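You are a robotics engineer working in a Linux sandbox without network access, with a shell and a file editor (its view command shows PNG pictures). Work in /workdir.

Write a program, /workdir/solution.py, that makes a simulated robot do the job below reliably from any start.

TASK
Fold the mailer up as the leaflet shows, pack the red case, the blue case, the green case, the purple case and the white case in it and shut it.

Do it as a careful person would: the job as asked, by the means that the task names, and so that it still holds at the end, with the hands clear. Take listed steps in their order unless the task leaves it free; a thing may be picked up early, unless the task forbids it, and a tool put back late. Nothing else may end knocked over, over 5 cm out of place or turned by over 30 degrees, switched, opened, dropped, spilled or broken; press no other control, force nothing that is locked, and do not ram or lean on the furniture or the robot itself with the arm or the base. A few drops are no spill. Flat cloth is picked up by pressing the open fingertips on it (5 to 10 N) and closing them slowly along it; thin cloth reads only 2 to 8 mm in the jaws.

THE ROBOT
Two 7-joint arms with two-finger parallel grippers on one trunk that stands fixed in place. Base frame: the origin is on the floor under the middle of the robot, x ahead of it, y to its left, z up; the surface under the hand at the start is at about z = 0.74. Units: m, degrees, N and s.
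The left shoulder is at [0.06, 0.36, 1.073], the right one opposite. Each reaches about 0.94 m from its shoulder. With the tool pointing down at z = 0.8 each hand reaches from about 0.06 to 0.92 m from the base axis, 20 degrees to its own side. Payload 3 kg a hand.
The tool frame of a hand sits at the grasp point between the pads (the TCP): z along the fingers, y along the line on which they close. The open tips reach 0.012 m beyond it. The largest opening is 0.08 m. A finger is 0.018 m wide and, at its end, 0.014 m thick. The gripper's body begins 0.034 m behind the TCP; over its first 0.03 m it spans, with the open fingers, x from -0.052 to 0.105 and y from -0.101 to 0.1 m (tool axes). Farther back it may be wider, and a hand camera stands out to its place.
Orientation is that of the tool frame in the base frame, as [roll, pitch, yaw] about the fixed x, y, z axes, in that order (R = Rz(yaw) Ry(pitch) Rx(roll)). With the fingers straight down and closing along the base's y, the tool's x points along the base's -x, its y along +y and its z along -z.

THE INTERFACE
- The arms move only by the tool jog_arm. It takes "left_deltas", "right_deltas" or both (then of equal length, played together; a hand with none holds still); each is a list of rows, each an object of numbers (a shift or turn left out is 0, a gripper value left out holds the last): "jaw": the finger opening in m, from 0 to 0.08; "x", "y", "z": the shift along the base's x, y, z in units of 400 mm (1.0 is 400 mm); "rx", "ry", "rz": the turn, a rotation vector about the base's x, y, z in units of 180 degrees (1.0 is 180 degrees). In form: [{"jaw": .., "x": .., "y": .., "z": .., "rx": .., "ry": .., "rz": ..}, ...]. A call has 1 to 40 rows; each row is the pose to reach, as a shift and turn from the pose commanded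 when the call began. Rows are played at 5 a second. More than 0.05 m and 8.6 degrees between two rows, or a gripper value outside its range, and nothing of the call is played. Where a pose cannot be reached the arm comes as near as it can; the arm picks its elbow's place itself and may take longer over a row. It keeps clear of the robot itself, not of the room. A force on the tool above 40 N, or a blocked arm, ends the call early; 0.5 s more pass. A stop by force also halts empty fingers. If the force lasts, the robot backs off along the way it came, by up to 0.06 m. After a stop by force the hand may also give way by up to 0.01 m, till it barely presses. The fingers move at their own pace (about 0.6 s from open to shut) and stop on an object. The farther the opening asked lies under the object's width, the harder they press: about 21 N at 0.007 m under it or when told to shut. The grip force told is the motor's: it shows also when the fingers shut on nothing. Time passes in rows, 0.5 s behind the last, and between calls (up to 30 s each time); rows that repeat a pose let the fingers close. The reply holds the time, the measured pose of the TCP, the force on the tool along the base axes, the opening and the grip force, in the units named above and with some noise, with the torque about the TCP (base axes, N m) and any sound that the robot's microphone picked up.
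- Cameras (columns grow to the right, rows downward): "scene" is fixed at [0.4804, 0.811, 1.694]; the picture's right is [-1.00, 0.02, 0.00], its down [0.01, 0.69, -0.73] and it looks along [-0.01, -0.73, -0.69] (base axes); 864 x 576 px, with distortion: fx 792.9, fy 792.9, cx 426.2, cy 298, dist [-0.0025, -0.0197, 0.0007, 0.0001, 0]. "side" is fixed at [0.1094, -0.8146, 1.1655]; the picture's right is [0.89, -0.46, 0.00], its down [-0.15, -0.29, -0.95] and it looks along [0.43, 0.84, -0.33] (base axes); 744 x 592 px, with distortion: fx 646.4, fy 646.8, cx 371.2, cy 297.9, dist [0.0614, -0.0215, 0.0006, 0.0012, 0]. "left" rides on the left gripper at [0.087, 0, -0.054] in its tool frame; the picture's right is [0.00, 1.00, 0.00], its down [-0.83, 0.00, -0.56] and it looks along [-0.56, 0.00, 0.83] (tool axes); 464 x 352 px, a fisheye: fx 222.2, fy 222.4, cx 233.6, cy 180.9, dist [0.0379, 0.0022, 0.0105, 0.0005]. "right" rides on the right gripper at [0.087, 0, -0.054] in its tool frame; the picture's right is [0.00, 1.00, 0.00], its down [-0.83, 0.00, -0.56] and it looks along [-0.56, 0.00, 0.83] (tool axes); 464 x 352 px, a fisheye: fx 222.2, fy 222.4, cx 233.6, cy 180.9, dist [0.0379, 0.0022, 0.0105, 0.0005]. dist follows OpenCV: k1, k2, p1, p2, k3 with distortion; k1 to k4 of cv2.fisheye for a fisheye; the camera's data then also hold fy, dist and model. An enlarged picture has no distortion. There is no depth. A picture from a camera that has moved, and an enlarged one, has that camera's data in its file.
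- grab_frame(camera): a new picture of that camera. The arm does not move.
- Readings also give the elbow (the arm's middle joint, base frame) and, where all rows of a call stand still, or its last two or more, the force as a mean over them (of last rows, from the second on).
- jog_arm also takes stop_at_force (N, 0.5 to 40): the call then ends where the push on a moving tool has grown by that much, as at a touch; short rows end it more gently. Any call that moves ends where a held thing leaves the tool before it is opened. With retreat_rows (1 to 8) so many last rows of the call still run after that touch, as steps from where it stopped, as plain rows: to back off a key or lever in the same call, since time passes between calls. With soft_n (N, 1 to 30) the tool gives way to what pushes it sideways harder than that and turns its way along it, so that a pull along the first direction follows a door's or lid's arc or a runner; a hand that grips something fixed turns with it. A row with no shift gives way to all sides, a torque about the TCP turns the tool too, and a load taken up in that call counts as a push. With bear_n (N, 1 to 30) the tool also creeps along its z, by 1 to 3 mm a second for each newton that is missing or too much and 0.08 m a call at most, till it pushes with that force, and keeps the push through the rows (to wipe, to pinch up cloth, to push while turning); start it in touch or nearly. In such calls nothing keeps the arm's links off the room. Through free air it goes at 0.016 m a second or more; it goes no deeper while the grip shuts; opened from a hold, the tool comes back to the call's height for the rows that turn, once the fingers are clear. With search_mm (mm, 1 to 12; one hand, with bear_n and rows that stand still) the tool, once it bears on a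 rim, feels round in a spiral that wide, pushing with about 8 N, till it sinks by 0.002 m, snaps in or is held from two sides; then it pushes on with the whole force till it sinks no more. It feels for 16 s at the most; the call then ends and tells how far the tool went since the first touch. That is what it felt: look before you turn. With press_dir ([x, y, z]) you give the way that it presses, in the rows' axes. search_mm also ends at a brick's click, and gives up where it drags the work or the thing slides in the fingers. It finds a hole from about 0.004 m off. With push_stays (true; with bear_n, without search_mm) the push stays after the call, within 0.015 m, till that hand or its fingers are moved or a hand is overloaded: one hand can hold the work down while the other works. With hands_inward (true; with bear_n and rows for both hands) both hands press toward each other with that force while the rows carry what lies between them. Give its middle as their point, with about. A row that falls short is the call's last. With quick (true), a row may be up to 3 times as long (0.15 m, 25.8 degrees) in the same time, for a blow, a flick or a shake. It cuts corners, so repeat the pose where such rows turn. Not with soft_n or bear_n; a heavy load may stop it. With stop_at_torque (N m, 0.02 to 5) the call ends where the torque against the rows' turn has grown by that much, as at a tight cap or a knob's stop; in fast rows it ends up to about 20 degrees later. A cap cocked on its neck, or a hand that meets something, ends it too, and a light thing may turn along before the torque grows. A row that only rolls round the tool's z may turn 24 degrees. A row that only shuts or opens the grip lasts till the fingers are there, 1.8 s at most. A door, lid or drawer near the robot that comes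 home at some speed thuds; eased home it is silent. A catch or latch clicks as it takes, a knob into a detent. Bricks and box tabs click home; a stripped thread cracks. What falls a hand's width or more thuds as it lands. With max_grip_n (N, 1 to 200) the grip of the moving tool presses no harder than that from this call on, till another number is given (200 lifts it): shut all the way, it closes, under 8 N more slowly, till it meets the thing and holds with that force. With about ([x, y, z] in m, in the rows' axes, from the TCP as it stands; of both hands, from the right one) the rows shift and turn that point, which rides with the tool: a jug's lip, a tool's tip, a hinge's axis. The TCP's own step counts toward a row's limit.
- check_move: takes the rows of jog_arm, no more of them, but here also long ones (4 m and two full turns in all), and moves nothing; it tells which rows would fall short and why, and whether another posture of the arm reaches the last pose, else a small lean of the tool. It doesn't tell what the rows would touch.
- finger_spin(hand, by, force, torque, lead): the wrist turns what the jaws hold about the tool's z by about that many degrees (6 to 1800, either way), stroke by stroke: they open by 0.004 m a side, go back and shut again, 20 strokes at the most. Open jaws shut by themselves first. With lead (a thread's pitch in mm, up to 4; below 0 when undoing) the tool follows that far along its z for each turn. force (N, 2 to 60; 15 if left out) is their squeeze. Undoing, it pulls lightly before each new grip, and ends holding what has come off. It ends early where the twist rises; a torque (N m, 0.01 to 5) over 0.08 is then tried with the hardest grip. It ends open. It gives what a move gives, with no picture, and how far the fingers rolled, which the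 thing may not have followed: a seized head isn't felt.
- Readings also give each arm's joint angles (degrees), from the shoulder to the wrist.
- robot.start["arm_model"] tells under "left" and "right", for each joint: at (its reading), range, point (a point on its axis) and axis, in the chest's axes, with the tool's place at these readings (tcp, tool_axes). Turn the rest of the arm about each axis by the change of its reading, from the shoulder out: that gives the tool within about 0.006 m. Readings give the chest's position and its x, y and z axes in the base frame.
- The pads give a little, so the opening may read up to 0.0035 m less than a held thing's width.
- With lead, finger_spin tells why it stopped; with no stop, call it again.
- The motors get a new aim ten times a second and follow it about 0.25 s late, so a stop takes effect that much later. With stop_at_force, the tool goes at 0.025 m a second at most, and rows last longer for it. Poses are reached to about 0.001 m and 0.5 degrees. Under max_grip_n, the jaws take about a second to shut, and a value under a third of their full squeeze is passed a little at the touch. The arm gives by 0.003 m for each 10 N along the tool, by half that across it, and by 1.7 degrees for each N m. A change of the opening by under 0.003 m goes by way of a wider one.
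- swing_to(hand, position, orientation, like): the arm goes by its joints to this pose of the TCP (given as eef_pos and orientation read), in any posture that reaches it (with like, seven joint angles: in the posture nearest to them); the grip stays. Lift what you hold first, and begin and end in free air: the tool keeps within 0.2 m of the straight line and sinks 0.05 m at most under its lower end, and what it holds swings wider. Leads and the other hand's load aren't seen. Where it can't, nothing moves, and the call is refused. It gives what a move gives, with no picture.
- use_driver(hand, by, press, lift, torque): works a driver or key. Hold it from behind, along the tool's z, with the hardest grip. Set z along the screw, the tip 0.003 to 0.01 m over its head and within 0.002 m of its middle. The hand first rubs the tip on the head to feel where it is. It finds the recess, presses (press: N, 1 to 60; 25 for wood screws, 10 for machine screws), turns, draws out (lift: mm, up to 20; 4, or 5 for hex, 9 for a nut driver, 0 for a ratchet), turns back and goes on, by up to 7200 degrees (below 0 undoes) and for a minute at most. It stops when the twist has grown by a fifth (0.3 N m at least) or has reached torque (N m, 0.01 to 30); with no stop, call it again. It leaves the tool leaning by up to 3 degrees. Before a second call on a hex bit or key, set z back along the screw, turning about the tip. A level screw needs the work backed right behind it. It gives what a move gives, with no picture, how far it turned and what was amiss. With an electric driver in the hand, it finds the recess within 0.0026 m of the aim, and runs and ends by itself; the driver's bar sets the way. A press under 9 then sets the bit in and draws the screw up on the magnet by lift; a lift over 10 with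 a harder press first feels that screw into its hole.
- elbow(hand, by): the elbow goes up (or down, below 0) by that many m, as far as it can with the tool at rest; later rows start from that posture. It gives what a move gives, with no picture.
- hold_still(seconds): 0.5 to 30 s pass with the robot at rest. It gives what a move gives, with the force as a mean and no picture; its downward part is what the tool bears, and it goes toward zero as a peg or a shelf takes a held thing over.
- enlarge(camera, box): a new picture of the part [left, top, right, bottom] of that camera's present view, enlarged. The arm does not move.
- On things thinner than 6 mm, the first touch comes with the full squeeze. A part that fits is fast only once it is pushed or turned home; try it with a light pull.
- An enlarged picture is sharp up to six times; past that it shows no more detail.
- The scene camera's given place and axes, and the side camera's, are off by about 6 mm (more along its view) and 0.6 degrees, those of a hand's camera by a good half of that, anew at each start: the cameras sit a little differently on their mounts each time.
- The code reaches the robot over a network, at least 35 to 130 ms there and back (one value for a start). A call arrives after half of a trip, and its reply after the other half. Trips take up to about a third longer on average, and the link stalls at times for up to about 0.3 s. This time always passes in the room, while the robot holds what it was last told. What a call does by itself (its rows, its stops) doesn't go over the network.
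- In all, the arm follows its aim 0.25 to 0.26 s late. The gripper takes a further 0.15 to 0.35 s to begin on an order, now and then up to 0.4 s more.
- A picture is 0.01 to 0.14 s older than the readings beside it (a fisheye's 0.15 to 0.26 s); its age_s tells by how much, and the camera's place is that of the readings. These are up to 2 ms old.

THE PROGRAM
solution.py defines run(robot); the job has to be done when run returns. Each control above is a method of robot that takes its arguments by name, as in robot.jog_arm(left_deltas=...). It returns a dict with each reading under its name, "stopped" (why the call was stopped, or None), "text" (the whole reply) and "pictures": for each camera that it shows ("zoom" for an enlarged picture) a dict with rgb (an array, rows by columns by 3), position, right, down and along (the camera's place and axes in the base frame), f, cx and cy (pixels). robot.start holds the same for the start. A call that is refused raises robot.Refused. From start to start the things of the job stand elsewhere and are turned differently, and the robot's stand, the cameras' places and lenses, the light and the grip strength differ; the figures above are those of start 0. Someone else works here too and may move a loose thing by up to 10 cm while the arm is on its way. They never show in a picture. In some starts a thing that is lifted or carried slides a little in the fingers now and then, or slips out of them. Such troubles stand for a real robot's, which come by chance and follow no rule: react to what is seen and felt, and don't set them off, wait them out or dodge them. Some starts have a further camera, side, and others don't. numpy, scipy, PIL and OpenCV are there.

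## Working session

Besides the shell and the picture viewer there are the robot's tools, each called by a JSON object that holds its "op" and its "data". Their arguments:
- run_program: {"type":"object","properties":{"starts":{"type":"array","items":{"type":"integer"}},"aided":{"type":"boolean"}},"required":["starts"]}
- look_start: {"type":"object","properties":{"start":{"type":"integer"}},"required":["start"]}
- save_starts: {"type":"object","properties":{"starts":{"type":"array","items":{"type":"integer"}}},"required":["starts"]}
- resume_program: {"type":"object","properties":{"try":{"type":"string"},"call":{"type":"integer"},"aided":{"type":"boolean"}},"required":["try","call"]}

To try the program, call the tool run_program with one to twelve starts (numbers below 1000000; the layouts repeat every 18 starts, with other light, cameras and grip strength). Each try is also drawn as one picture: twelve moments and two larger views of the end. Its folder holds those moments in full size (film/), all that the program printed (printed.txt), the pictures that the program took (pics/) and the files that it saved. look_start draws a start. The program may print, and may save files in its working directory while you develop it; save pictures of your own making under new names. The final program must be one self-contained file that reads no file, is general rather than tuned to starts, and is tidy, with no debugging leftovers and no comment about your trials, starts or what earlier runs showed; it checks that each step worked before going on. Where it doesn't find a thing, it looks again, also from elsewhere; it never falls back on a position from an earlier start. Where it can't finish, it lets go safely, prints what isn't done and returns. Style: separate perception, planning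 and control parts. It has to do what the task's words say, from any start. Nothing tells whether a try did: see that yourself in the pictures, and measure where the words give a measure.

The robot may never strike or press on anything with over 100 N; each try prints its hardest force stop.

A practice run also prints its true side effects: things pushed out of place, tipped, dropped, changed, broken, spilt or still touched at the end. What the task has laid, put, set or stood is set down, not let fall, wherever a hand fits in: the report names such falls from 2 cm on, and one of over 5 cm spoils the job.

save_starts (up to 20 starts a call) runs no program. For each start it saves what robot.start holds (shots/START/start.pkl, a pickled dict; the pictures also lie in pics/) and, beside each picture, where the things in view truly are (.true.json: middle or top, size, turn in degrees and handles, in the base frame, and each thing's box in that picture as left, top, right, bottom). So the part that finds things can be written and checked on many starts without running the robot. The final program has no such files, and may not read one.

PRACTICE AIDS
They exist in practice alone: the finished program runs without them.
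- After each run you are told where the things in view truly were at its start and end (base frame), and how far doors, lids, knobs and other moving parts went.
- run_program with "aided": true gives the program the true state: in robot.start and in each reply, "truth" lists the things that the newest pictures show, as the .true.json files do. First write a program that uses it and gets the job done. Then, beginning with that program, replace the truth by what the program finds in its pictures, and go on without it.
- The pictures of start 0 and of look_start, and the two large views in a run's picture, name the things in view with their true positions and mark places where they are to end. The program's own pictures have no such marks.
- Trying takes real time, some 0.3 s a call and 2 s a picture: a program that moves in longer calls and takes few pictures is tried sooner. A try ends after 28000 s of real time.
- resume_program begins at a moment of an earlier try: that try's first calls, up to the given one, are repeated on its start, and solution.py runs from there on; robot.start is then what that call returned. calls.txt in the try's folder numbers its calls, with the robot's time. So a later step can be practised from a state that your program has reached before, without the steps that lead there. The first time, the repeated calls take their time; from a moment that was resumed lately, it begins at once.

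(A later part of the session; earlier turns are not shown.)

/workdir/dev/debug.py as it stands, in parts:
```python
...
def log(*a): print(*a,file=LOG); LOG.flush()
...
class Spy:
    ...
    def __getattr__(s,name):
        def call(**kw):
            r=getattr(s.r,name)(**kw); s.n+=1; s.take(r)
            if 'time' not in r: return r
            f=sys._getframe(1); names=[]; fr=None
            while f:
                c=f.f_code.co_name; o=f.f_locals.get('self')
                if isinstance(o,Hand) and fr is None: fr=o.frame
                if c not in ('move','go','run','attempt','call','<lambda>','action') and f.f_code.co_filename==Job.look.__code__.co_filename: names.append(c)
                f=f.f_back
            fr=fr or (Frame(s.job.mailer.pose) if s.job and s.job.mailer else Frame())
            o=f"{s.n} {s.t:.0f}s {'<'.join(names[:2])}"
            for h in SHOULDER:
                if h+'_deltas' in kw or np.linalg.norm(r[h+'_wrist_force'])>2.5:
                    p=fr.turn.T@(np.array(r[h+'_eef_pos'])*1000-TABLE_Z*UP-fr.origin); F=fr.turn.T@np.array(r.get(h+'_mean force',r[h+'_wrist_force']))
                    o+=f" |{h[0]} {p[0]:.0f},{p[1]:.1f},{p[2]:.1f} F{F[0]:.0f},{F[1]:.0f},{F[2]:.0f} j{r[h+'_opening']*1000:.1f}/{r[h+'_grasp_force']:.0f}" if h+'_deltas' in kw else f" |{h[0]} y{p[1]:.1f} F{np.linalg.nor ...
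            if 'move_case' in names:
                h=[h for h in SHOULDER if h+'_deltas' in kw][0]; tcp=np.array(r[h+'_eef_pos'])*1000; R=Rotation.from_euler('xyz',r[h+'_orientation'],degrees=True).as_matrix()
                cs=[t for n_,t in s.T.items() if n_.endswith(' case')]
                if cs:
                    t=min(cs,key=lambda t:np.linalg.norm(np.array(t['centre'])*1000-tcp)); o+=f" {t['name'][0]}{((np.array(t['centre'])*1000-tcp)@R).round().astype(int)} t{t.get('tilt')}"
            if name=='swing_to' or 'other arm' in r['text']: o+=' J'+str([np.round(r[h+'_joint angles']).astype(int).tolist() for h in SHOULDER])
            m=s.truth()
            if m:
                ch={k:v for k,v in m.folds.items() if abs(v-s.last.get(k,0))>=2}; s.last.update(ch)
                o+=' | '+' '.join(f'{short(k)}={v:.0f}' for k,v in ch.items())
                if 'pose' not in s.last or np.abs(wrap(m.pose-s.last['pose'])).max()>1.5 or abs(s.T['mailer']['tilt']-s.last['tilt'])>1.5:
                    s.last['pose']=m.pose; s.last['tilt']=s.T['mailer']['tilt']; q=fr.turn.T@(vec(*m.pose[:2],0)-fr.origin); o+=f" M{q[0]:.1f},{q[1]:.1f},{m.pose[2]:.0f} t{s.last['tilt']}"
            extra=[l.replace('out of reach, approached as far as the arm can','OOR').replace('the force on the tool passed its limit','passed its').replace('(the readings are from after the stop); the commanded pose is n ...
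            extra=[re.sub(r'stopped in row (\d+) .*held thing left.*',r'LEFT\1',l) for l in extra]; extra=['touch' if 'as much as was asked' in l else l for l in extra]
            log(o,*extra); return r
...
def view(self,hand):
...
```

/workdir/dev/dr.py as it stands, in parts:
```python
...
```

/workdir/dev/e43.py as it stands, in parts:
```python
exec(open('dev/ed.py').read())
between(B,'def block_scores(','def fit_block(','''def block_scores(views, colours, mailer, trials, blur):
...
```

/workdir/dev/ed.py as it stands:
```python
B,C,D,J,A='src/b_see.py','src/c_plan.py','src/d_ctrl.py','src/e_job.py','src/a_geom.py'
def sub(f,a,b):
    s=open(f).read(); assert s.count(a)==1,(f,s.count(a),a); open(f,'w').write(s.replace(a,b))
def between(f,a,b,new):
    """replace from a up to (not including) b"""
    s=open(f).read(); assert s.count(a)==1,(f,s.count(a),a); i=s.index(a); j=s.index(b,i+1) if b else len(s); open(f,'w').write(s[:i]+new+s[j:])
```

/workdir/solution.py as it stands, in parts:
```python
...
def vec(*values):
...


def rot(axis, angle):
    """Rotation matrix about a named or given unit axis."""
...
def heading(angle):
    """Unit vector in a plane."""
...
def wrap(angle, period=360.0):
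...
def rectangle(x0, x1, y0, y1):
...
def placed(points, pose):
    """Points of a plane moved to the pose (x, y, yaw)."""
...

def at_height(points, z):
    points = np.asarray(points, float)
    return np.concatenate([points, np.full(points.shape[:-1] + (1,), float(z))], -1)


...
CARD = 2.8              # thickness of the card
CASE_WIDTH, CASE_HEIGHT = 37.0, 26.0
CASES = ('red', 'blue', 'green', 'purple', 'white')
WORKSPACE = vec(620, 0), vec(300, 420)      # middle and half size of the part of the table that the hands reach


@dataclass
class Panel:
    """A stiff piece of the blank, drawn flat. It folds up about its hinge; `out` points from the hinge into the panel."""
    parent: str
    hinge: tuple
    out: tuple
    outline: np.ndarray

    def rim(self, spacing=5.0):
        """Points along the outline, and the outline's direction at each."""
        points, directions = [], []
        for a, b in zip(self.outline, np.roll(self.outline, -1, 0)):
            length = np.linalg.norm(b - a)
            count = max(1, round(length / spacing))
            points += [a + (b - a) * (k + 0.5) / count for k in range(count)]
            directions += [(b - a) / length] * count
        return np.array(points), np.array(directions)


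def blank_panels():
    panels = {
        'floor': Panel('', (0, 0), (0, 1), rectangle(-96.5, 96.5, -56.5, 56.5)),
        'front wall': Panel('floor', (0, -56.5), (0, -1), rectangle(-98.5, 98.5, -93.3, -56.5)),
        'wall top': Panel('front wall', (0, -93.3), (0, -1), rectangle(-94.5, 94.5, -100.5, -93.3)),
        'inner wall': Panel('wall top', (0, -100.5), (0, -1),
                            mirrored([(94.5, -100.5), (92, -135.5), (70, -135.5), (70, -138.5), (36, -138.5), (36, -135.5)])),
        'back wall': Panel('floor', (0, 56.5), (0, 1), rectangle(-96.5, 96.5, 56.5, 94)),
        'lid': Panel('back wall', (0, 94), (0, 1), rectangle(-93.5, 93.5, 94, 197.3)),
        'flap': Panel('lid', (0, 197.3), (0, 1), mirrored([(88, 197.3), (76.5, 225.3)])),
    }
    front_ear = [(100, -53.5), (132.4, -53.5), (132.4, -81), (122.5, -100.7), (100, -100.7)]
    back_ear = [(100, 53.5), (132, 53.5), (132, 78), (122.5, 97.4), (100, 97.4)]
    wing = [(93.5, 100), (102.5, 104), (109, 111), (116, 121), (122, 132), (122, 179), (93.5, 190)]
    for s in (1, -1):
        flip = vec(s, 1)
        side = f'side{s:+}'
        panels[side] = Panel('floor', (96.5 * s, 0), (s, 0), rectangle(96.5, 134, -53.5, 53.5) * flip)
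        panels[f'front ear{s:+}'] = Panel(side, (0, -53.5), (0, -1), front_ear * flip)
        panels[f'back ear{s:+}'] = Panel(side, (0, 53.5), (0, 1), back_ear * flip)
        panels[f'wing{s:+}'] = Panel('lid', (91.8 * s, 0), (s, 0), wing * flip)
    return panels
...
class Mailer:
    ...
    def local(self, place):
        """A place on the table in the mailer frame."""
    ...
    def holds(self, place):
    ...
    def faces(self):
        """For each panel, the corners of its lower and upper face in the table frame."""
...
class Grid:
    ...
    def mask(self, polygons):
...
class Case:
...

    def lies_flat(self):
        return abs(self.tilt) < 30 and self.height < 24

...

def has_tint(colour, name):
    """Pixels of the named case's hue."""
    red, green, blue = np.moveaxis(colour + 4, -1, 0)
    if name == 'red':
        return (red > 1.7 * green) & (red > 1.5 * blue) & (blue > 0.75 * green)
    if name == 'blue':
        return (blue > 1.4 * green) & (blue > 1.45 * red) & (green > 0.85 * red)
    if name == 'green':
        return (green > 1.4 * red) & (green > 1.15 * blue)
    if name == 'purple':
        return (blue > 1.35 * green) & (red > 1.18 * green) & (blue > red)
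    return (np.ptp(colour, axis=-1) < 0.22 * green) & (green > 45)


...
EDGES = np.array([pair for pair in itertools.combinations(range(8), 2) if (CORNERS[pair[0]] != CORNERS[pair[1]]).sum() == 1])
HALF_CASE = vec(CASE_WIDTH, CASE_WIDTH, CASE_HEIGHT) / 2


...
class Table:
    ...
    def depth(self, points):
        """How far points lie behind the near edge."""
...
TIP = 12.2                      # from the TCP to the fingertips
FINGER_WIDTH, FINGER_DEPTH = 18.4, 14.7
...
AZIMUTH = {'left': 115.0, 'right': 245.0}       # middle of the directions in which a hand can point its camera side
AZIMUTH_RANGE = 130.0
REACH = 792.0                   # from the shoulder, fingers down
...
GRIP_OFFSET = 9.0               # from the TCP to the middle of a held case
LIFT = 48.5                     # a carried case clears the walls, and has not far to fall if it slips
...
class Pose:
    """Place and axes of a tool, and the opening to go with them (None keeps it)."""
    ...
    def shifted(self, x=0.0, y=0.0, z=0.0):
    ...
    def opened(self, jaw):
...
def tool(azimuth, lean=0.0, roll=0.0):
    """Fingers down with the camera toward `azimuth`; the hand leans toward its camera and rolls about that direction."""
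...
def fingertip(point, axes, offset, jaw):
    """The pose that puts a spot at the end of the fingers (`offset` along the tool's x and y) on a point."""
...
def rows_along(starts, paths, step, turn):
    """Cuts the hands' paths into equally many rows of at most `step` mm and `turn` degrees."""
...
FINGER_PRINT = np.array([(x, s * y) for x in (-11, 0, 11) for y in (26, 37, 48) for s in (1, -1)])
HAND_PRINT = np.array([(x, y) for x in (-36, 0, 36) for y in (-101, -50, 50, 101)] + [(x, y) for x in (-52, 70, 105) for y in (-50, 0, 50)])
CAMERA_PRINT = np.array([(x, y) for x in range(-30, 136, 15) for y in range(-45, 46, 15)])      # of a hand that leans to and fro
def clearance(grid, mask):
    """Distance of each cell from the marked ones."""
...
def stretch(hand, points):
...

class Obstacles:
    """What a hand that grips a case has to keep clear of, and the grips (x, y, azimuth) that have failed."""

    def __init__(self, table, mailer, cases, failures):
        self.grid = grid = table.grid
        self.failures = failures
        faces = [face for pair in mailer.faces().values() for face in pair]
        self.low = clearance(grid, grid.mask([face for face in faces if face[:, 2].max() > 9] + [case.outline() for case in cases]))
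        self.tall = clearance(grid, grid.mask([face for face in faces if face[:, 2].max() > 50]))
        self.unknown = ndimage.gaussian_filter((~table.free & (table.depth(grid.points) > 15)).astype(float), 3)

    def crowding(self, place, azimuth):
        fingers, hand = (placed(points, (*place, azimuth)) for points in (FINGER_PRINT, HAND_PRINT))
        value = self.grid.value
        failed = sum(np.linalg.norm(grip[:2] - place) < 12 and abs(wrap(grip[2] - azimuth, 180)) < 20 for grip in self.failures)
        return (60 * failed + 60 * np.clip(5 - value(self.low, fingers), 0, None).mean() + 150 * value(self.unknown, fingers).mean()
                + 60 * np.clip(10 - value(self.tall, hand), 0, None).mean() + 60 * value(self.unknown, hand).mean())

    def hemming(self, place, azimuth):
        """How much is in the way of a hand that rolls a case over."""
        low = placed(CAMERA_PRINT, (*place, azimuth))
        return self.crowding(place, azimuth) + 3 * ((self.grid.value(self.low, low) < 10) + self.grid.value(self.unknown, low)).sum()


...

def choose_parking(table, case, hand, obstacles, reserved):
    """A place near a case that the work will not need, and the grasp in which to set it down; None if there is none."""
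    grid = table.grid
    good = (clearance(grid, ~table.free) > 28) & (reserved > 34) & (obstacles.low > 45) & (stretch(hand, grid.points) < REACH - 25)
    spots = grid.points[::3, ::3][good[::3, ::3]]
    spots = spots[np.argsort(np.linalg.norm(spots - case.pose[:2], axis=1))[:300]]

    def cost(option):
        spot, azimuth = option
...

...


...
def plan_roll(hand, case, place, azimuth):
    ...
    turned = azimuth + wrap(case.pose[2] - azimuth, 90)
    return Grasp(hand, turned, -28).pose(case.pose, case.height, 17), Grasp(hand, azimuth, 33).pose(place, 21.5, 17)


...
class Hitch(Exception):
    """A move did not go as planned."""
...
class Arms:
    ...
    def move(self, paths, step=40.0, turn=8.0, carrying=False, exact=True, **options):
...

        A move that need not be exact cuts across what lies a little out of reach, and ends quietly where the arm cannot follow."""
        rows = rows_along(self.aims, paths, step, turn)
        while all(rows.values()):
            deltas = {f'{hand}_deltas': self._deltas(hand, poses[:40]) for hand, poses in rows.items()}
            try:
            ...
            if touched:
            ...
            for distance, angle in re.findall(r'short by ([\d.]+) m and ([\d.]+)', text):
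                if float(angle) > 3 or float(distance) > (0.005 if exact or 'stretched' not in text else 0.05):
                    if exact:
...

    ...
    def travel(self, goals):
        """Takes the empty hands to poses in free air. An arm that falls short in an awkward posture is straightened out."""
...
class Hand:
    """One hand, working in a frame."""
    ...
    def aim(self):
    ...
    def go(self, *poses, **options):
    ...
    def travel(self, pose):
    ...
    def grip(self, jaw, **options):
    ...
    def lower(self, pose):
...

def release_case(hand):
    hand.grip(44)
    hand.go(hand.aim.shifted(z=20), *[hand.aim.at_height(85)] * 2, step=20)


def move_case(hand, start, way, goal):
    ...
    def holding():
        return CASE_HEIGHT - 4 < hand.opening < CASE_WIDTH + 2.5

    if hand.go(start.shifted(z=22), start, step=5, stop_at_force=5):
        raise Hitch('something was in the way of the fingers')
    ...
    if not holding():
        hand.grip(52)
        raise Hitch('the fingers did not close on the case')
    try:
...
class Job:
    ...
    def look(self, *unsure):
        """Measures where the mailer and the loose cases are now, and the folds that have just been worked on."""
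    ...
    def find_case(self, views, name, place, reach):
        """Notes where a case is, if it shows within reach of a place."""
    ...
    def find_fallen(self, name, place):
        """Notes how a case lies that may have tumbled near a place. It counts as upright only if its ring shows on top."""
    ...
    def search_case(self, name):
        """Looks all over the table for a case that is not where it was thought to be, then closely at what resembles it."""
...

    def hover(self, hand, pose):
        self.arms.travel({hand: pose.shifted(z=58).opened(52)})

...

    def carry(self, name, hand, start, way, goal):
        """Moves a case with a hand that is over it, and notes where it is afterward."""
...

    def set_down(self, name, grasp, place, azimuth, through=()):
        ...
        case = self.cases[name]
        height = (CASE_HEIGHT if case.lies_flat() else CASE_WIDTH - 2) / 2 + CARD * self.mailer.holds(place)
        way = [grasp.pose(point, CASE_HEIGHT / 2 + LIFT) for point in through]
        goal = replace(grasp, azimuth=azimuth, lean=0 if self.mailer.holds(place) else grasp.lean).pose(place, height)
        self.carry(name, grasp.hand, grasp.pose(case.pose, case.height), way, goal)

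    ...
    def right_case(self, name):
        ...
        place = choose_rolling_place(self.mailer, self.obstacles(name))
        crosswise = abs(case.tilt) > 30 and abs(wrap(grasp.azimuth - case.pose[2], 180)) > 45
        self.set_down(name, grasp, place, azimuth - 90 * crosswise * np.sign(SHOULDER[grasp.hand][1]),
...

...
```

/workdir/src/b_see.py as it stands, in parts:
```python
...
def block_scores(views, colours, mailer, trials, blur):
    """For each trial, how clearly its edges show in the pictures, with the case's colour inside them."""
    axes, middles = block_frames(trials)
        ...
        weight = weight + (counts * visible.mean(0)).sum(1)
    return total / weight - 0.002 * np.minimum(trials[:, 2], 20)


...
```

View /workdir/v/m.png

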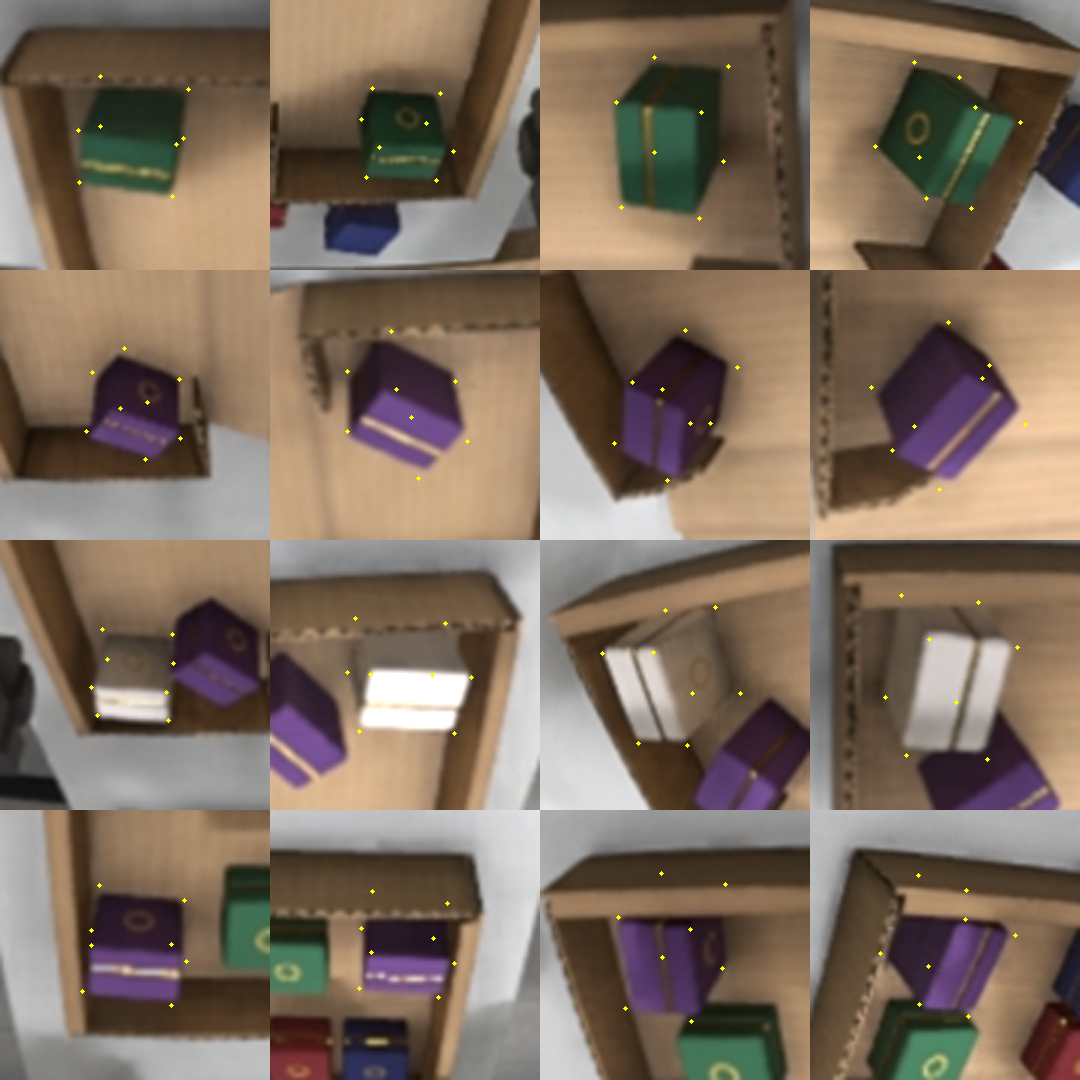

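```bash
cd /workdir && python3 - <<'EOF'
exec(open('dev/ed.py').read())
sub(B,"    return total / weight - 0.002 * np.minimum(trials[:, 2], 20)\n","    return total / weight - 0.002 * np.minimum(trials[:, 2], 20) - 0.09 * abs(np.sin(np.radians(2 * trials[:, 4])))\n")
sub(B,'''"""For each trial, how clearly its edges show in the pictures, with the case's colour inside them."""''','''"""For each trial, how clearly its edges show with the case's colour inside them. Lying low and on a face is likelier."""''')
EOF
cd dev; for i in 0 1; do python3 blk5.py $i 2 > /tmp/b$i.txt 2>&1 & done; wait; cat /tmp/b[01].txt | sort | cut -d' ' -f1-30
```

```text
64 blue 90 z21 at [-62.  24.] err [-1.  0.  0.] tilt 90 m 0.52 6.5s
64 green 90 z18 at [-123.   44.] err [-1.  0.  1.] tilt -90 m 0.51 6.5s
64 purple 90 z18 at [162. -31.] err [-1.  0.  1.] tilt -90 m 0.46 6.7s
64 red 5 z52 at [-100.   18.] err [-0. -1. -2.] tilt 0 m 0.54 6.7s
64 white 90 z18 at [121.   6.] err [-0. -2.  1.] tilt -90 m 0.42 6.7s
64 white 90 z21 at [ 71. -15.] err [ 0. -2. -1.] tilt -90 m 0.50 5.8s
64 white 90 z21 at [ 82. -16.] err [-1.  0. -0.] tilt -90 m 0.52 6.0s
64 white 90 z21 at [ 82. -21.] err [-2.  0. -0.] tilt 90 m 0.50 6.7s
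65 blue 180 z13 at [-165.   -4.] err [-0. -1.  0.] tilt 0 m 0.59 6.5s
65 blue 90 z21 at [-36. -18.] err [ 1. -2.  0.] tilt 87 m 0.39 6.8s
65 green 90 z21 at [-58. -14.] err [ 1. -2. -0.] tilt -90 m 0.41 6.4s
65 purple 90 z21 at [69.  7.] err [ 1. -2. -1.] tilt -90 m 0.35 5.9s
65 red 90 z18 at [-115.   62.] err [-0. -0.  1.] tilt 90 m 0.57 6.2s
65 white 90 z18 at [143.  39.] err [ 2. -1.  1.] tilt -90 m 0.42 6.4s
66 blue 2 z51 at [-119.  -16.] err [ 0.  1. -0.] tilt 0 m 0.54 6.6s
66 green 58 z41 at [-80.  -5.] err [-0.  0. -1.] tilt -62 m 0.42 6.3s
66 green 90 z18 at [-158.   78.] err [ 1. -0.  1.] tilt -90 m 0.58 6.6s
66 green 90 z21 at [-79.  -4.] err [0. 2. 1.] tilt 85 m 0.39 6.4s
66 purple 90 z21 at [55. -2.] err [-2. -0.  1.] tilt 90 m 0.42 5.4s
66 red 90 z18 at [-138.    3.] err [1. 1. 0.] tilt -90 m 0.63 6.6s
66 white 90 z18 at [170. -10.] err [-0. -1.  1.] tilt 90 m 0.46 5.4s
68 blue 90 z21 at [-56.  14.] err [ 0.  2. -1.] tilt 88 m 0.37 6.0s
68 green 180 z13 at [-168.   37.] err [1. 1. 0.] tilt 0 m 0.58 5.8s
68 purple 90 z18 at [158.   2.] err [-3.  0.  1.] tilt 90 m 0.51 6.4s
68 purple 90 z21 at [ 57. -27.] err [-0. -1.  0.] tilt -90 m 0.44 7.1s
68 purple 90 z21 at [ 57. -28.] err [-1. -0.  1.] tilt -90 m 0.41 7.4s
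68 red 3 z52 at [-94.   7.] err [-0.  0. -2.] tilt 2 m 0.57 5.7s
68 white 180 z13 at [178.  62.] err [-1.  1. -0.] tilt 0 m 0.53 6.7s
69 blue 3 z51 at [-102.  -13.] err [-1.  0. -1.] tilt 0 m 0.57 7.3s
69 green 90 z18 at [-124.  -12.] err [ 0. -1.  0.] tilt -90 m 0.51 6.5s
69 purple 90 z21 at [61. 27.] err [-0.  0.  1.] tilt 88 m 0.44 6.5s
69 red 3 z52 at [-91.   1.] err [-0. -0. -3.] tilt 1 m 0.56 7.3s
69 white 0 z13 at [143. 239.] err [-2. -0.  0.] tilt 0 m 0.42 6.6s
71 blue 2 z51 at [-115.  -20.] err [-0.  0.  0.] tilt 0 m 0.54 6.5s
71 green 90 z18 at [-127.   49.] err [ 1. -1.  0.] tilt -90 m 0.50 6.6s
71 purple 90 z21 at [52. 18.] err [-1. -2.  0.] tilt 90 m 0.31 7.0s
71 red 90 z18 at [-135.  -30.] err [0. 1. 0.] tilt -90 m 0.58 7.6s
71 white 90 z21 at [ 65. -22.] err [-2. -1.  1.] tilt -90 m 0.39 7.2s
```

```bash
cd /workdir && cat > dev/e44.py <<'EOF'
exec(open('dev/ed.py').read())
sub(A,'''def at_height(points, z):''','''def overlap(first, second):
    """How deep two convex polygons reach into each other."""
    sides = np.concatenate([polygon - np.roll(polygon, 1, 0) for polygon in (first, second)])
    normals = sides[:, ::-1] * (1, -1) / np.linalg.norm(sides, axis=1, keepdims=True)
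    first, second = first @ normals.T, second @ normals.T
    return max(0.0, np.minimum(first.max(0) - second.min(0), second.max(0) - first.min(0)).min())


def at_height(points, z):''')
between(B,'    def lies_flat(self):','def has_tint(','''    def tipped(self):
        return abs(self.tilt) > 30

    def lies_flat(self):
        return not self.tipped() and self.height < 24

    def extent(self):
        """Half of its size along the yaw, across it and upward."""
        return abs(rot('y', self.tilt)) @ HALF_CASE

    def top(self):
        return self.height + self.extent()[2]

    def outline(self):
        return placed(rectangle(-1, 1, -1, 1) * self.extent()[:2], self.pose)


''')
sub(B,"HALF_CASE = vec(CASE_WIDTH, CASE_WIDTH, CASE_HEIGHT) / 2\n","")
sub(A,"CASE_WIDTH, CASE_HEIGHT = 37.0, 26.0\n","CASE_WIDTH, CASE_HEIGHT = 37.0, 26.0\nHALF_CASE = vec(CASE_WIDTH, CASE_WIDTH, CASE_HEIGHT) / 2\n")
between(C,'class Obstacles:','def choose_parking(','''@dataclass
class Grasp:
    hand: str
    azimuth: float
    lean: float = 0.0
    offset: float = GRIP_OFFSET
    jaw: float = 52.0

    def pose(self, place, height):
        """Of the hand, with the middle of the case at this place and height."""
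        axes = tool(self.azimuth, self.lean)
        return Pose(vec(*place[:2], height) - self.offset * axes[:, 2], axes)


class Obstacles:
    """What a hand that grips a case has to keep clear of, and the grips (x, y, azimuth) that have failed."""

    def __init__(self, table, mailer, cases, failures):
        self.grid = grid = table.grid
        self.mailer, self.failures = mailer, failures
        panels = [np.concatenate(pair) for pair in mailer.faces().values()]
        self.solids = [(cv2.convexHull(np.float32(panel[:, :2]))[:, 0], panel[:, 2].max()) for panel in panels]
        self.solids += [(case.outline(), case.top()) for case in cases]
        self.low, self.tall = clearance(grid, grid.mask(self.above(9))), clearance(grid, grid.mask(self.above(50)))
        self.unknown = ndimage.gaussian_filter((~table.free & (table.depth(grid.points) > 15)).astype(float), 3)

    def above(self, height):
        return [outline for outline, top in self.solids if top > height]

    def clash(self, outline, height):
        """How deep the things that reach above a height cut into an outline."""
        return max([0, *(overlap(outline, other) for other in self.above(height))])

    def jam(self, case, grasp, margin=0.0):
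        """How deep things reach into the strip that the fingers sweep as they close. Each failed grip there counts too."""
        strip = rectangle(-1, 1, -1, 1) * (FINGER_WIDTH / 2 + margin, grasp.jaw / 2 + FINGER_DEPTH + margin)
        failed = sum(np.linalg.norm(grip[:2] - case.pose[:2]) < 12 and abs(wrap(grip[2] - grasp.azimuth, 180)) < 20 for grip in self.failures)
        return self.clash(placed(strip, (*case.pose[:2], grasp.azimuth)), case.height + grasp.offset - TIP - 1) + 2 * failed

    def crowding(self, place, azimuth):
        fingers, hand = (placed(points, (*place, azimuth)) for points in (FINGER_PRINT, HAND_PRINT))
        value = self.grid.value
        return (60 * np.clip(5 - value(self.low, fingers), 0, None).mean() + 150 * value(self.unknown, fingers).mean()
                + 60 * np.clip(10 - value(self.tall, hand), 0, None).mean() + 60 * value(self.unknown, hand).mean())

    def hemming(self, place, azimuth):
        """How much is in the way of a hand that rolls a case over."""
        low = placed(CAMERA_PRINT, (*place, azimuth))
        return self.crowding(place, azimuth) + 3 * ((self.grid.value(self.low, low) < 10) + self.grid.value(self.unknown, low)).sum()


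def possible_grasps(case, mailer, hand):
    """In the mailer the jaws open less. A case on its side can be taken by its top alone, above its neighbours."""
    play = 10 if mailer.holds(case.pose) else 15
    return [Grasp(hand, azimuth, 0, offset, np.ptp(case.outline() @ heading(azimuth + 90)) + play)
            for azimuth in case.pose[2] + vec(0, 90, 180, 270) for offset in (GRIP_OFFSET, GRIP_OFFSET + 13 * case.tipped())]


def choose_grasp(case, obstacles):
    """The least crowded way to grip a case, and its cost. Beyond its reach a hand leans back toward its shoulder."""
    options = []
    place = case.pose[:2]
    for grasp in (grasp for hand in SHOULDER for grasp in possible_grasps(case, obstacles.mailer, hand)):
        distance = stretch(grasp.hand, place)
        gain = 3 * max(heading(grasp.azimuth) @ (SHOULDER[grasp.hand] - place) / distance, 0.01)
        lean = max(0, distance - REACH) / gain
        twist = abs(wrap(grasp.azimuth - AZIMUTH[grasp.hand]))
        slant = abs(heading(2 * case.tilt)[1] * heading(grasp.azimuth - case.pose[2])[1])
        cost = (40 * obstacles.jam(case, grasp) + obstacles.crowding(place, grasp.azimuth) + 80 * slant + grasp.offset
                + 0.1 * distance + 0.08 * abs(wrap(grasp.azimuth - 180))
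                + 3 * lean + 50 * max(0, lean - 15) + 20 * max(0, twist - AZIMUTH_RANGE))
        options.append((cost, replace(grasp, lean=min(lean, 15))))
    return min(options, key=lambda option: option[0])[::-1]


def choose_drag(case, hand, obstacles):
    """A short shift over the floor that gives the fingers room round a case that is hemmed in."""
    def cost(shift):
        halfway, moved = (replace(case, pose=case.pose + (*share * shift, 0)) for share in (0.5, 1))
        jam = min(obstacles.jam(moved, grasp, 3) for grasp in possible_grasps(moved, obstacles.mailer, hand)[:4])
        return 10 * jam + 4 * sum(obstacles.clash(one.outline(), 20) for one in (halfway, moved)) + np.linalg.norm(shift)

    return min((length * heading(obstacles.mailer.pose[2] + way) for length in range(10, 51, 5) for way in range(0, 360, 15)), key=cost)


''')
sub(C,"    return Grasp(hand, turned, -28).pose(case.pose, case.height, 17), Grasp(hand, azimuth, 33).pose(place, 21.5, 17)","    return Grasp(hand, turned, -28, 17).pose(case.pose, case.height), Grasp(hand, azimuth, 33, 17).pose(place, 21.5)")
# control
sub(D,'''def release_case(hand):
    hand.grip(44)
''','''def drag_case(hand, top, shift):
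    """Presses the shut fingertips on a case and slides it along."""
    hand.lower(top.shifted(z=8))
    if not hand.go(top.shifted(z=-6), step=0.8, stop_at_force=1.5):
        raise Hitch('the fingers did not meet the case')
    start = hand.aim
    hand.go(*[start] * 3, start.shifted(*shift), step=2.5, bear_n=3, press_dir=[0, 0, -1])
    hand.go(hand.aim.shifted(z=30), step=10)


def release_case(hand):
    hand.grip(hand.opening + 8)
''')
sub(D,"        return CASE_HEIGHT - 4 < hand.opening < CASE_WIDTH + 2.5\n\n","        return -2.5 < hand.opening - CASE_HEIGHT < 1.2 or -3.5 < hand.opening - CASE_WIDTH < 1.7\n\n    jaw = hand.opening\n")
sub(D,"        hand.grip(52)\n        raise Hitch('the fingers did not close on the case')","        hand.grip(jaw)\n        raise Hitch('the fingers did not close on the case alone')")
sub(D,"        rows = rows_along(self.aims, paths, step, turn)\n        while all","        rows, patience = rows_along(self.aims, paths, step, turn), 15\n        while all")
sub(D,"                if float(angle) > 3 or float(distance)","                patience -= 1\n                if not patience or float(angle) > 3 or float(distance)")
# job
between(J,'    def hover(self','    def carry(self','''    def hover(self, hand, pose, jaw=52):
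        self.arms.travel({hand: pose.shifted(z=58).opened(jaw)})

    def free_case(self, name, grasp):
        """Drags a case in the mailer away from what hems it in."""
        case = self.cases[name]
        top = fingertip((*case.pose[:2], case.top()), tool(grasp.azimuth), (0, 0), 0)
        drag_case(Hand(self.arms, grasp.hand), top, choose_drag(case, grasp.hand, self.obstacles(name)))
        self.look()
        self.find_fallen(name, case.pose)

    def approach(self, name):
        """Brings a hand over a case, as its own camera then sees it. Returns the grasp."""
        for _ in range(6):
            case, obstacles = self.cases[name], self.obstacles(name)
            grasp = choose_grasp(case, obstacles)[0]
            if self.mailer.holds(case.pose) and obstacles.jam(case, grasp) > 0.5:
                self.free_case(name, grasp)
                continue
            self.hover(grasp.hand, grasp.pose(case.pose, case.height), grasp.jaw)
            if case.tumbled:
                return grasp
            if hidden := not self.find_case([self.arms.view(grasp.hand)], name, case.pose[:2], 110):
                self.search_case(name)
            seen = self.cases[name]
            if seen.tumbled:
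                raise Hitch(f'the {name} case has tumbled')
            turn = wrap(seen.pose[2] - grasp.azimuth, 90)
            if np.linalg.norm(seen.pose[:2] - case.pose[:2]) < 10 and abs(turn) < 10:
                if hidden:
                    self.hover(grasp.hand, grasp.pose(case.pose, case.height), grasp.jaw)
                return replace(grasp, azimuth=grasp.azimuth + turn)
        raise Hitch(f'the {name} case could not be got at')

''')
sub(J,'''        height = (CASE_HEIGHT if case.lies_flat() else CASE_WIDTH - 2) / 2 + CARD * self.mailer.holds(place)
        way = [grasp.pose(point, CASE_HEIGHT / 2 + LIFT) for point in through]
        goal = replace(grasp, azimuth=azimuth, lean=0 if self.mailer.holds(place) else grasp.lean).pose(place, height)
''','''        inside, height = self.mailer.holds(place), case.extent()[2]
        way = [grasp.pose(point, height + LIFT) for point in through]
        goal = replace(grasp, azimuth=azimuth, lean=0 if inside else grasp.lean).pose(place, height + CARD * inside)
''')
sub(J,"crosswise = abs(case.tilt) > 30 and","crosswise = case.tipped() and")
EOF
python3 dev/e44.py
cat > dev/x_drop.py <<'EOF'

_mc=move_case; _N=[0]
def move_case(hand,start,way,goal):
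    m=SPY.job.mailer; rng=np.random.default_rng(int(SPY.t*10)%100000)
    name=min(SPY.job.cases.values(),key=lambda c:np.linalg.norm(c.pose[:2]-start.at[:2])).name
    if not m.holds(goal.at) or name in _N or len(_N)>2 or (name!='white' and (rng.random()<0.45 or len(_N)>1)): return _mc(hand,start,way,goal)
    _N.append(name); side=np.sign(m.local(start.at)[0])
    at=vec(*placed((side*(96+rng.choice([-1,-1,1])*rng.uniform(3,17)),rng.uniform(-22,30)),m.pose),goal.at[2]+LIFT)
    drop=Pose(at,tool(m.pose[2]-90+rng.uniform(-25,25)))
    hand.go(start.shifted(z=22),start,step=5,stop_at_force=5); hand.grip(0,max_grip_n=200)
    hand.go(start.shifted(z=LIFT),*way,drop,drop,step=25,exact=False); hand.grip(60); release_case(hand); log('  DROP',name)
    raise Hitch('forced drop')
EOF
sed -i "s/if 'move_case' in names:/if 'move_case' in names or 'drag_case' in names:/" dev/debug.py
./mk dev 9 dev/x_drop.py && python3 -c "import ast;ast.parse(open('solution.py').read())"
```

```text
(no output)
```

{"op": "run_program", "data": {"starts": [64,66,68,71], "aided": true}}

```text
start 64: the program ran to its end; ended at 646 s after 288 calls; force stops 1, the hardest at 40 N; side effects: none; picture: runs/093_start64/film.png
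truly, at the start (base frame, m): mailer middle [0.6, -0.054, 0.741], turned -79.0 degrees; red case middle [0.487, 0.157, 0.753], turned 23.0 degrees; mailer inside top [0.601, -0.053, 0.743], turned -79.0 degrees; blue case middle [0.717, 0.18, 0.753], turned 103.0 degrees; green case middle [0.788, 0.208, 0.753], turned -72.0 degrees; purple case middle [0.496, -0.229, 0.753], turned -119.0 degrees; white case middle [0.822, -0.175, 0.753], turned -138.0 degrees; mailer right front ear middle [0.548, -0.181, 0.741], turned to 0.0 degrees (shut 90.0, open 0.0); mailer right side middle [0.622, -0.167, 0.741], turned to 0.0 degrees (shut 90.0, open 0.0); mailer inner wall middle [0.483, -0.077, 0.741], turned to -0.0 degrees (shut 90.0, open 0.0); mailer wall top middle [0.504, -0.073, 0.741], turned to -0.0 degrees (shut 90.0, open 0.0); mailer front wall middle [0.526, -0.068, 0.741], turned to -0.0 degrees (shut 90.0, open 0.0); wooden cloth tray middle [0.614, -0.37, 0.76], turned -90.0 degrees; mailer right back ear middle [0.695, -0.152, 0.741], turned to 0.0 degrees (shut 90.0, open 0.0); claw ring pattern middle [0.611, 0.437, 0.766], turned -99.0 degrees; mailer back wall middle [0.674, -0.039, 0.741], turned to -0.0 degrees (shut 90.0, open 0.0)
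truly, at the end (base frame, m): mailer middle [0.501, -0.007, 0.741], turned -94.0 degrees; red case middle [0.487, 0.183, 0.753], turned 0.0 degrees; mailer inside top [0.503, -0.007, 0.743], turned -94.0 degrees; blue case middle [0.717, 0.18, 0.753], turned 103.0 degrees; green case middle [0.788, 0.208, 0.753], turned -72.0 degrees; purple case middle [0.496, -0.229, 0.753], turned -119.0 degrees; white case middle [0.822, -0.175, 0.753], turned -138.0 degrees; mailer right side middle [0.495, -0.103, 0.76], turned to 91.1 degrees (shut 90.0, open 0.0); mailer left front ear middle [0.452, 0.07, 0.76], turned to 86.9 degrees (shut 90.0, open 0.0); mailer left side middle [0.508, 0.089, 0.76], turned to 90.1 degrees (shut 90.0, open 0.0); mailer right front ear middle [0.443, -0.077, 0.759], turned to 87.6 degrees (shut 90.0, open 0.0); mailer inner wall middle [0.436, -0.003, 0.788], turned to 67.7 degrees (shut 90.0, open 0.0); mailer right back ear middle [0.55, -0.085, 0.759], turned to 88.1 degrees (shut 90.0, open 0.0); mailer wall top middle [0.422, -0.002, 0.774], turned to 25.9 degrees (shut 90.0, open 0.0); mailer left back ear middle [0.56, 0.065, 0.76], turned to 88.1 degrees (shut 90.0, open 0.0); mailer front wall middle [0.434, -0.003, 0.756], turned to 52.8 degrees (shut 90.0, open 0.0)
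truly, parts that move: mailer right front ear turns from 90 (shut) to 0 (open) degrees: 0 at the start, -67.7 to 152.2 on the way, 87.6 at the end; mailer right side turns from 90 (shut) to 0 (open) degrees: 0 at the start, 0 to 157 on the way, 91.1 at the end; mailer inner wall turns from 90 (shut) to 0 (open) degrees: -0 at the start, -0 to 118.5 on the way, 67.7 at the end; mailer wall top turns from 90 (shut) to 0 (open) degrees: -0 at the start, -0 to 99 on the way, 25.9 at the end; mailer front wall turns from 90 (shut) to 0 (open) degrees: -0 at the start, -0 to 91.6 on the way, 52.8 at the end; mailer right back ear turns from 90 (shut) to 0 (open) degrees: 0 at the start, -67.6 to 152.9 on the way, 88.1 at the end; mailer back wall turns from 90 (shut) to 0 (open) degrees: -0 at the start, -0.3 to 8.3 on the way, 0.1 at the end; mailer left side turns from 90 (shut) to 0 (open) degrees: 0 at the start, 0 to 155.7 on the way, 90.1 at the end
Looking again: the inner wall did not come up against the front wall
Looking again: the inner wall would not go down
Looking again: the inner wall did not come up against the front wall
FAILED it did not work in 4 tries

start 66: the program ran to its end; ended at 2166 s after 936 calls; force stops 0; side effects: none; picture: runs/093_start66/film.png
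truly, at the start (base frame, m): mailer middle [0.58, 0.129, 0.741], turned -82.0 degrees; red case middle [0.713, 0.365, 0.753], turned -81.0 degrees; mailer inside top [0.582, 0.129, 0.743], turned -82.0 degrees; blue case middle [0.8, 0.303, 0.753], turned 93.0 degrees; green case middle [0.502, 0.311, 0.753], turned -180.0 degrees; purple case middle [0.652, -0.108, 0.753], turned -115.0 degrees; white case middle [0.755, -0.066, 0.753], turned 52.0 degrees; claw ring pattern middle [0.611, 0.537, 0.766], turned -99.0 degrees; wooden cloth tray middle [0.614, -0.27, 0.76], turned -90.0 degrees; claw ring pattern middle [0.611, 0.579, 0.766], turned -87.0 degrees; mailer left side middle [0.564, 0.243, 0.741], turned to 0.0 degrees (shut 90.0, open 0.0); claw ring pattern middle [0.611, 0.621, 0.766], turned -95.0 degrees; mailer left front ear middle [0.489, 0.232, 0.741], turned to 0.0 degrees (shut 90.0, open 0.0); mailer left back ear middle [0.638, 0.253, 0.741], turned to 0.0 degrees (shut 90.0, open 0.0); drilled block middle [0.634, 0.6, 0.747], turned -90.0 degrees; mailer right side middle [0.597, 0.015, 0.741], turned to 0.0 degrees (shut 90.0, open 0.0)
truly, at the end (base frame, m): 
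truly, parts that move: mailer left side turns from 90 (shut) to 0 (open) degrees: 0 at the start, 0 to 157.2 on the way, 90.3 at the end; mailer left front ear turns from 90 (shut) to 0 (open) degrees: 0 at the start, -68.6 to 144.9 on the way, 89.5 at the end; mailer left back ear turns from 90 (shut) to 0 (open) degrees: 0 at the start, -68.6 to 159.7 on the way, 92.2 at the end; mailer right side turns from 90 (shut) to 0 (open) degrees: 0 at the start, 0 to 154.2 on the way, 90.3 at the end; mailer back wall turns from 90 (shut) to 0 (open) degrees: -0 at the start, -5.4 to 25.3 on the way, 25.2 at the end; mailer front wall turns from 90 (shut) to 0 (open) degrees: -0 at the start, -0 to 91.4 on the way, 89.2 at the end; mailer wall top turns from 90 (shut) to 0 (open) degrees: -0 at the start, -0 to 98.7 on the way, 80.6 at the end; mailer inner wall turns from 90 (shut) to 0 (open) degrees: 0 at the start, 0 to 107.4 on the way, 98.2 at the end
Looking again: the finger slipped over the edge of the card
Looking again: forced drop
Looking again: forced drop
Looking again: a pose was out of reach
Looking again: a pose was out of reach
Looking again: a pose was out of reach
Looking again: a pose was out of reach
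Looking again: a pose was out of reach
Looking again: a pose was out of reach
Looking again: a pose was out of reach
Looking again: a pose was out of reach
Looking again: a pose was out of reach
Looking again: a pose was out of reach
Looking again: a pose was out of reach
Looking again: a pose was out of reach
Looking again: a pose was out of reach
Looking again: a pose was out of reach
Looking again: a pose was out of reach
FAILED the cases could not all be packed

start 68: the program ran to its end; ended at 1699 s after 786 calls; force stops 0; side effects: none; picture: runs/093_start68/film.png
truly, at the start (base frame, m): mailer middle [0.522, -0.089, 0.741], turned -92.0 degrees; red case middle [0.618, 0.11, 0.753], turned -34.0 degrees; mailer inside top [0.523, -0.089, 0.743], turned -92.0 degrees; blue case middle [0.728, 0.083, 0.753], turned -55.0 degrees; green case middle [0.456, 0.107, 0.753], turned -135.0 degrees; purple case middle [0.665, -0.279, 0.753], turned 9.0 degrees; white case middle [0.505, -0.34, 0.753], turned 123.0 degrees; mailer left side middle [0.526, 0.026, 0.741], turned to 0.0 degrees (shut 90.0, open 0.0); mailer left front ear middle [0.45, 0.028, 0.741], turned to 0.0 degrees (shut 90.0, open 0.0); mailer left back ear middle [0.6, 0.023, 0.741], turned to 0.0 degrees (shut 90.0, open 0.0); mailer left lid wing middle [0.673, 0.011, 0.741], turned to 0.0 degrees (shut 90.0, open 0.0); mailer right side middle [0.518, -0.204, 0.741], turned to 0.0 degrees (shut 90.0, open 0.0); mailer right front ear middle [0.442, -0.201, 0.741], turned to 0.0 degrees (shut 90.0, open 0.0); wooden cloth tray middle [0.564, -0.47, 0.76], turned -90.0 degrees; mailer right back ear middle [0.592, -0.206, 0.741], turned to 0.0 degrees (shut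 90.0, open 0.0); mailer front wall middle [0.446, -0.086, 0.741], turned to -0.0 degrees (shut 90.0, open 0.0)
truly, at the end (base frame, m): mailer middle [0.443, -0.102, 0.741], turned -93.0 degrees; red case middle [0.473, -0.068, 0.756], turned -85.0 degrees; mailer inside top [0.445, -0.102, 0.743], turned -93.0 degrees; blue case middle [0.425, -0.146, 0.756], turned -94.0 degrees; green case middle [0.429, -0.054, 0.756], turned 176.0 degrees; purple case middle [0.47, -0.149, 0.756], turned -1.0 degrees; white case middle [0.481, -0.264, 0.753], turned -94.0 degrees; mailer right lid wing middle [0.57, -0.201, 0.793], turned to 94.9 degrees (shut 90.0, open 0.0); mailer left lid wing middle [0.581, -0.02, 0.793], turned to 95.9 degrees (shut 90.0, open 0.0); mailer left side middle [0.449, -0.006, 0.76], turned to 90.5 degrees (shut 90.0, open 0.0); mailer right back ear middle [0.492, -0.18, 0.759], turned to 87.2 degrees (shut 90.0, open 0.0); mailer left back ear middle [0.499, -0.03, 0.76], turned to 93.1 degrees (shut 90.0, open 0.0); mailer right side middle [0.437, -0.198, 0.76], turned to 91.9 degrees (shut 90.0, open 0.0); mailer left front ear middle [0.394, -0.025, 0.76], turned to 89.5 degrees (shut 90.0, open 0.0); mailer right front ear middle [0.385, -0.172, 0.759], turned to 89.5 degrees (shut 90.0, open 0.0); mailer lid middle [0.579, -0.11, 0.78], turned to 0.6 degrees (shut 90.0, open 0.0)
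truly, parts that move: mailer left side turns from 90 (shut) to 0 (open) degrees: 0 at the start, 0 to 156.1 on the way, 90.5 at the end; mailer left front ear turns from 90 (shut) to 0 (open) degrees: 0 at the start, -65.1 to 143.7 on the way, 89.5 at the end; mailer left back ear turns from 90 (shut) to 0 (open) degrees: 0 at the start, -65.1 to 164.1 on the way, 93.1 at the end; mailer left lid wing turns from 90 (shut) to 0 (open) degrees: 0 at the start, 0 to 160.7 on the way, 95.9 at the end; mailer right side turns from 90 (shut) to 0 (open) degrees: 0 at the start, 0 to 157.7 on the way, 91.9 at the end; mailer right front ear turns from 90 (shut) to 0 (open) degrees: 0 at the start, -70 to 151.2 on the way, 89.5 at the end; mailer right back ear turns from 90 (shut) to 0 (open) degrees: 0 at the start, -69.9 to 151.4 on the way, 87.2 at the end; mailer front wall turns from 90 (shut) to 0 (open) degrees: -0 at the start, -0 to 91.2 on the way, 89.3 at the end
Looking again: forced drop
Looking again: forced drop
Looking again: stopped in row 4 (left hand): the held thing left the tool; the commanded pose is now the measured one
Looking again: a pose was out of reach
Looking again: a pose was out of reach
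Looking again: a pose was out of reach
Looking again: stopped in row 1 (right hand): the held thing left the tool; the commanded pose is now the measured one
Looking again: a pose was out of reach
Looking again: a pose was out of reach
Looking again: a pose was out of reach
Looking again: a pose was out of reach
Looking again: a pose was out of reach
Looking again: a pose was out of reach
Looking again: a pose was out of reach
Looking again: a pose was out of reach
Looking again: stopped in row 2 (right hand): the held thing left the tool; the commanded pose is now the measured one
FAILED the cases could not all be packed

start 71: the program ran to its end; ended at 1348 s after 556 calls; force stops 0; side effects: none; picture: runs/093_start71/film.png
truly, at the start (base frame, m): mailer middle [0.554, 0.025, 0.741], turned -105.0 degrees; red case middle [0.465, 0.237, 0.753], turned 150.0 degrees; mailer inside top [0.556, 0.025, 0.743], turned -105.0 degrees; blue case middle [0.662, 0.213, 0.753], turned 30.0 degrees; green case middle [0.826, 0.091, 0.753], turned 2.0 degrees; purple case middle [0.524, -0.152, 0.753], turned -89.0 degrees; white case middle [0.697, -0.232, 0.753], turned -113.0 degrees; mailer right side middle [0.525, -0.086, 0.741], turned to 0.0 degrees (shut 90.0, open 0.0); mailer right front ear middle [0.451, -0.066, 0.741], turned to 0.0 degrees (shut 90.0, open 0.0); mailer right back ear middle [0.597, -0.105, 0.741], turned to 0.0 degrees (shut 90.0, open 0.0); mailer left front ear middle [0.511, 0.156, 0.741], turned to 0.0 degrees (shut 90.0, open 0.0); claw ring pattern middle [0.611, 0.437, 0.766], turned -99.0 degrees; mailer right lid wing middle [0.67, -0.115, 0.741], turned to 0.0 degrees (shut 90.0, open 0.0);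 mailer left side middle [0.584, 0.136, 0.741], turned to 0.0 degrees (shut 90.0, open 0.0); mailer front wall middle [0.482, 0.045, 0.741], turned to -0.0 degrees (shut 90.0, open 0.0); mailer back wall middle [0.627, 0.006, 0.741], turned to -0.0 degrees (shut 90.0, open 0.0)
truly, at the end (base frame, m): mailer middle [0.501, -0.004, 0.741], turned -88.0 degrees; red case middle [0.479, 0.041, 0.756], turned 2.0 degrees; mailer inside top [0.503, -0.004, 0.743], turned -88.0 degrees; blue case middle [0.527, 0.043, 0.756], turned 92.0 degrees; green case middle [0.534, -0.049, 0.756], turned 96.0 degrees; purple case middle [0.485, -0.038, 0.756], turned -85.0 degrees; white case middle [0.508, 0.001, 0.756], turned -179.0 degrees; wooden cloth tray middle [0.614, -0.37, 0.76], turned -90.0 degrees; claw ring pattern middle [0.611, 0.437, 0.766], turned -99.0 degrees; claw ring pattern middle [0.611, 0.479, 0.766], turned -87.0 degrees; mailer right lid wing middle [0.509, -0.095, 0.765], turned to 93.2 degrees (shut 90.0, open 0.0); mailer right side middle [0.504, -0.1, 0.76], turned to 90.3 degrees (shut 90.0, open 0.0); mailer left lid wing middle [0.504, 0.088, 0.765], turned to 92.7 degrees (shut 90.0, open 0.0); mailer left side middle [0.498, 0.092, 0.76], turned to 90.3 degrees (shut 90.0, open 0.0); mailer right front ear middle [0.45, -0.079, 0.76], turned to 89.5 degrees (shut 90.0, open 0.0); mailer right back ear middle [0.556, -0.078, 0.76], turned to 89.2 degrees (shut 90.0, open 0.0)
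truly, parts that move: mailer right side turns from 90 (shut) to 0 (open) degrees: 0 at the start, 0 to 157.7 on the way, 90.3 at the end; mailer right front ear turns from 90 (shut) to 0 (open) degrees: 0 at the start, -70.1 to 147.7 on the way, 89.5 at the end; mailer right back ear turns from 90 (shut) to 0 (open) degrees: 0 at the start, -70.1 to 159.2 on the way, 89.2 at the end; mailer left front ear turns from 90 (shut) to 0 (open) degrees: 0 at the start, -65.8 to 146.4 on the way, 89.5 at the end; mailer right lid wing turns from 90 (shut) to 0 (open) degrees: 0 at the start, 0 to 158.6 on the way, 93.2 at the end; mailer left side turns from 90 (shut) to 0 (open) degrees: 0 at the start, 0 to 156.3 on the way, 90.3 at the end; mailer front wall turns from 90 (shut) to 0 (open) degrees: -0 at the start, -0 to 91.6 on the way, 89.3 at the end; mailer back wall turns from 90 (shut) to 0 (open) degrees: -0 at the start, -0.3 to 90.8 on the way, 86 at the end
Looking again: forced drop
Looking again: forced drop
Looking again: the fingers did not close on the case alone
```

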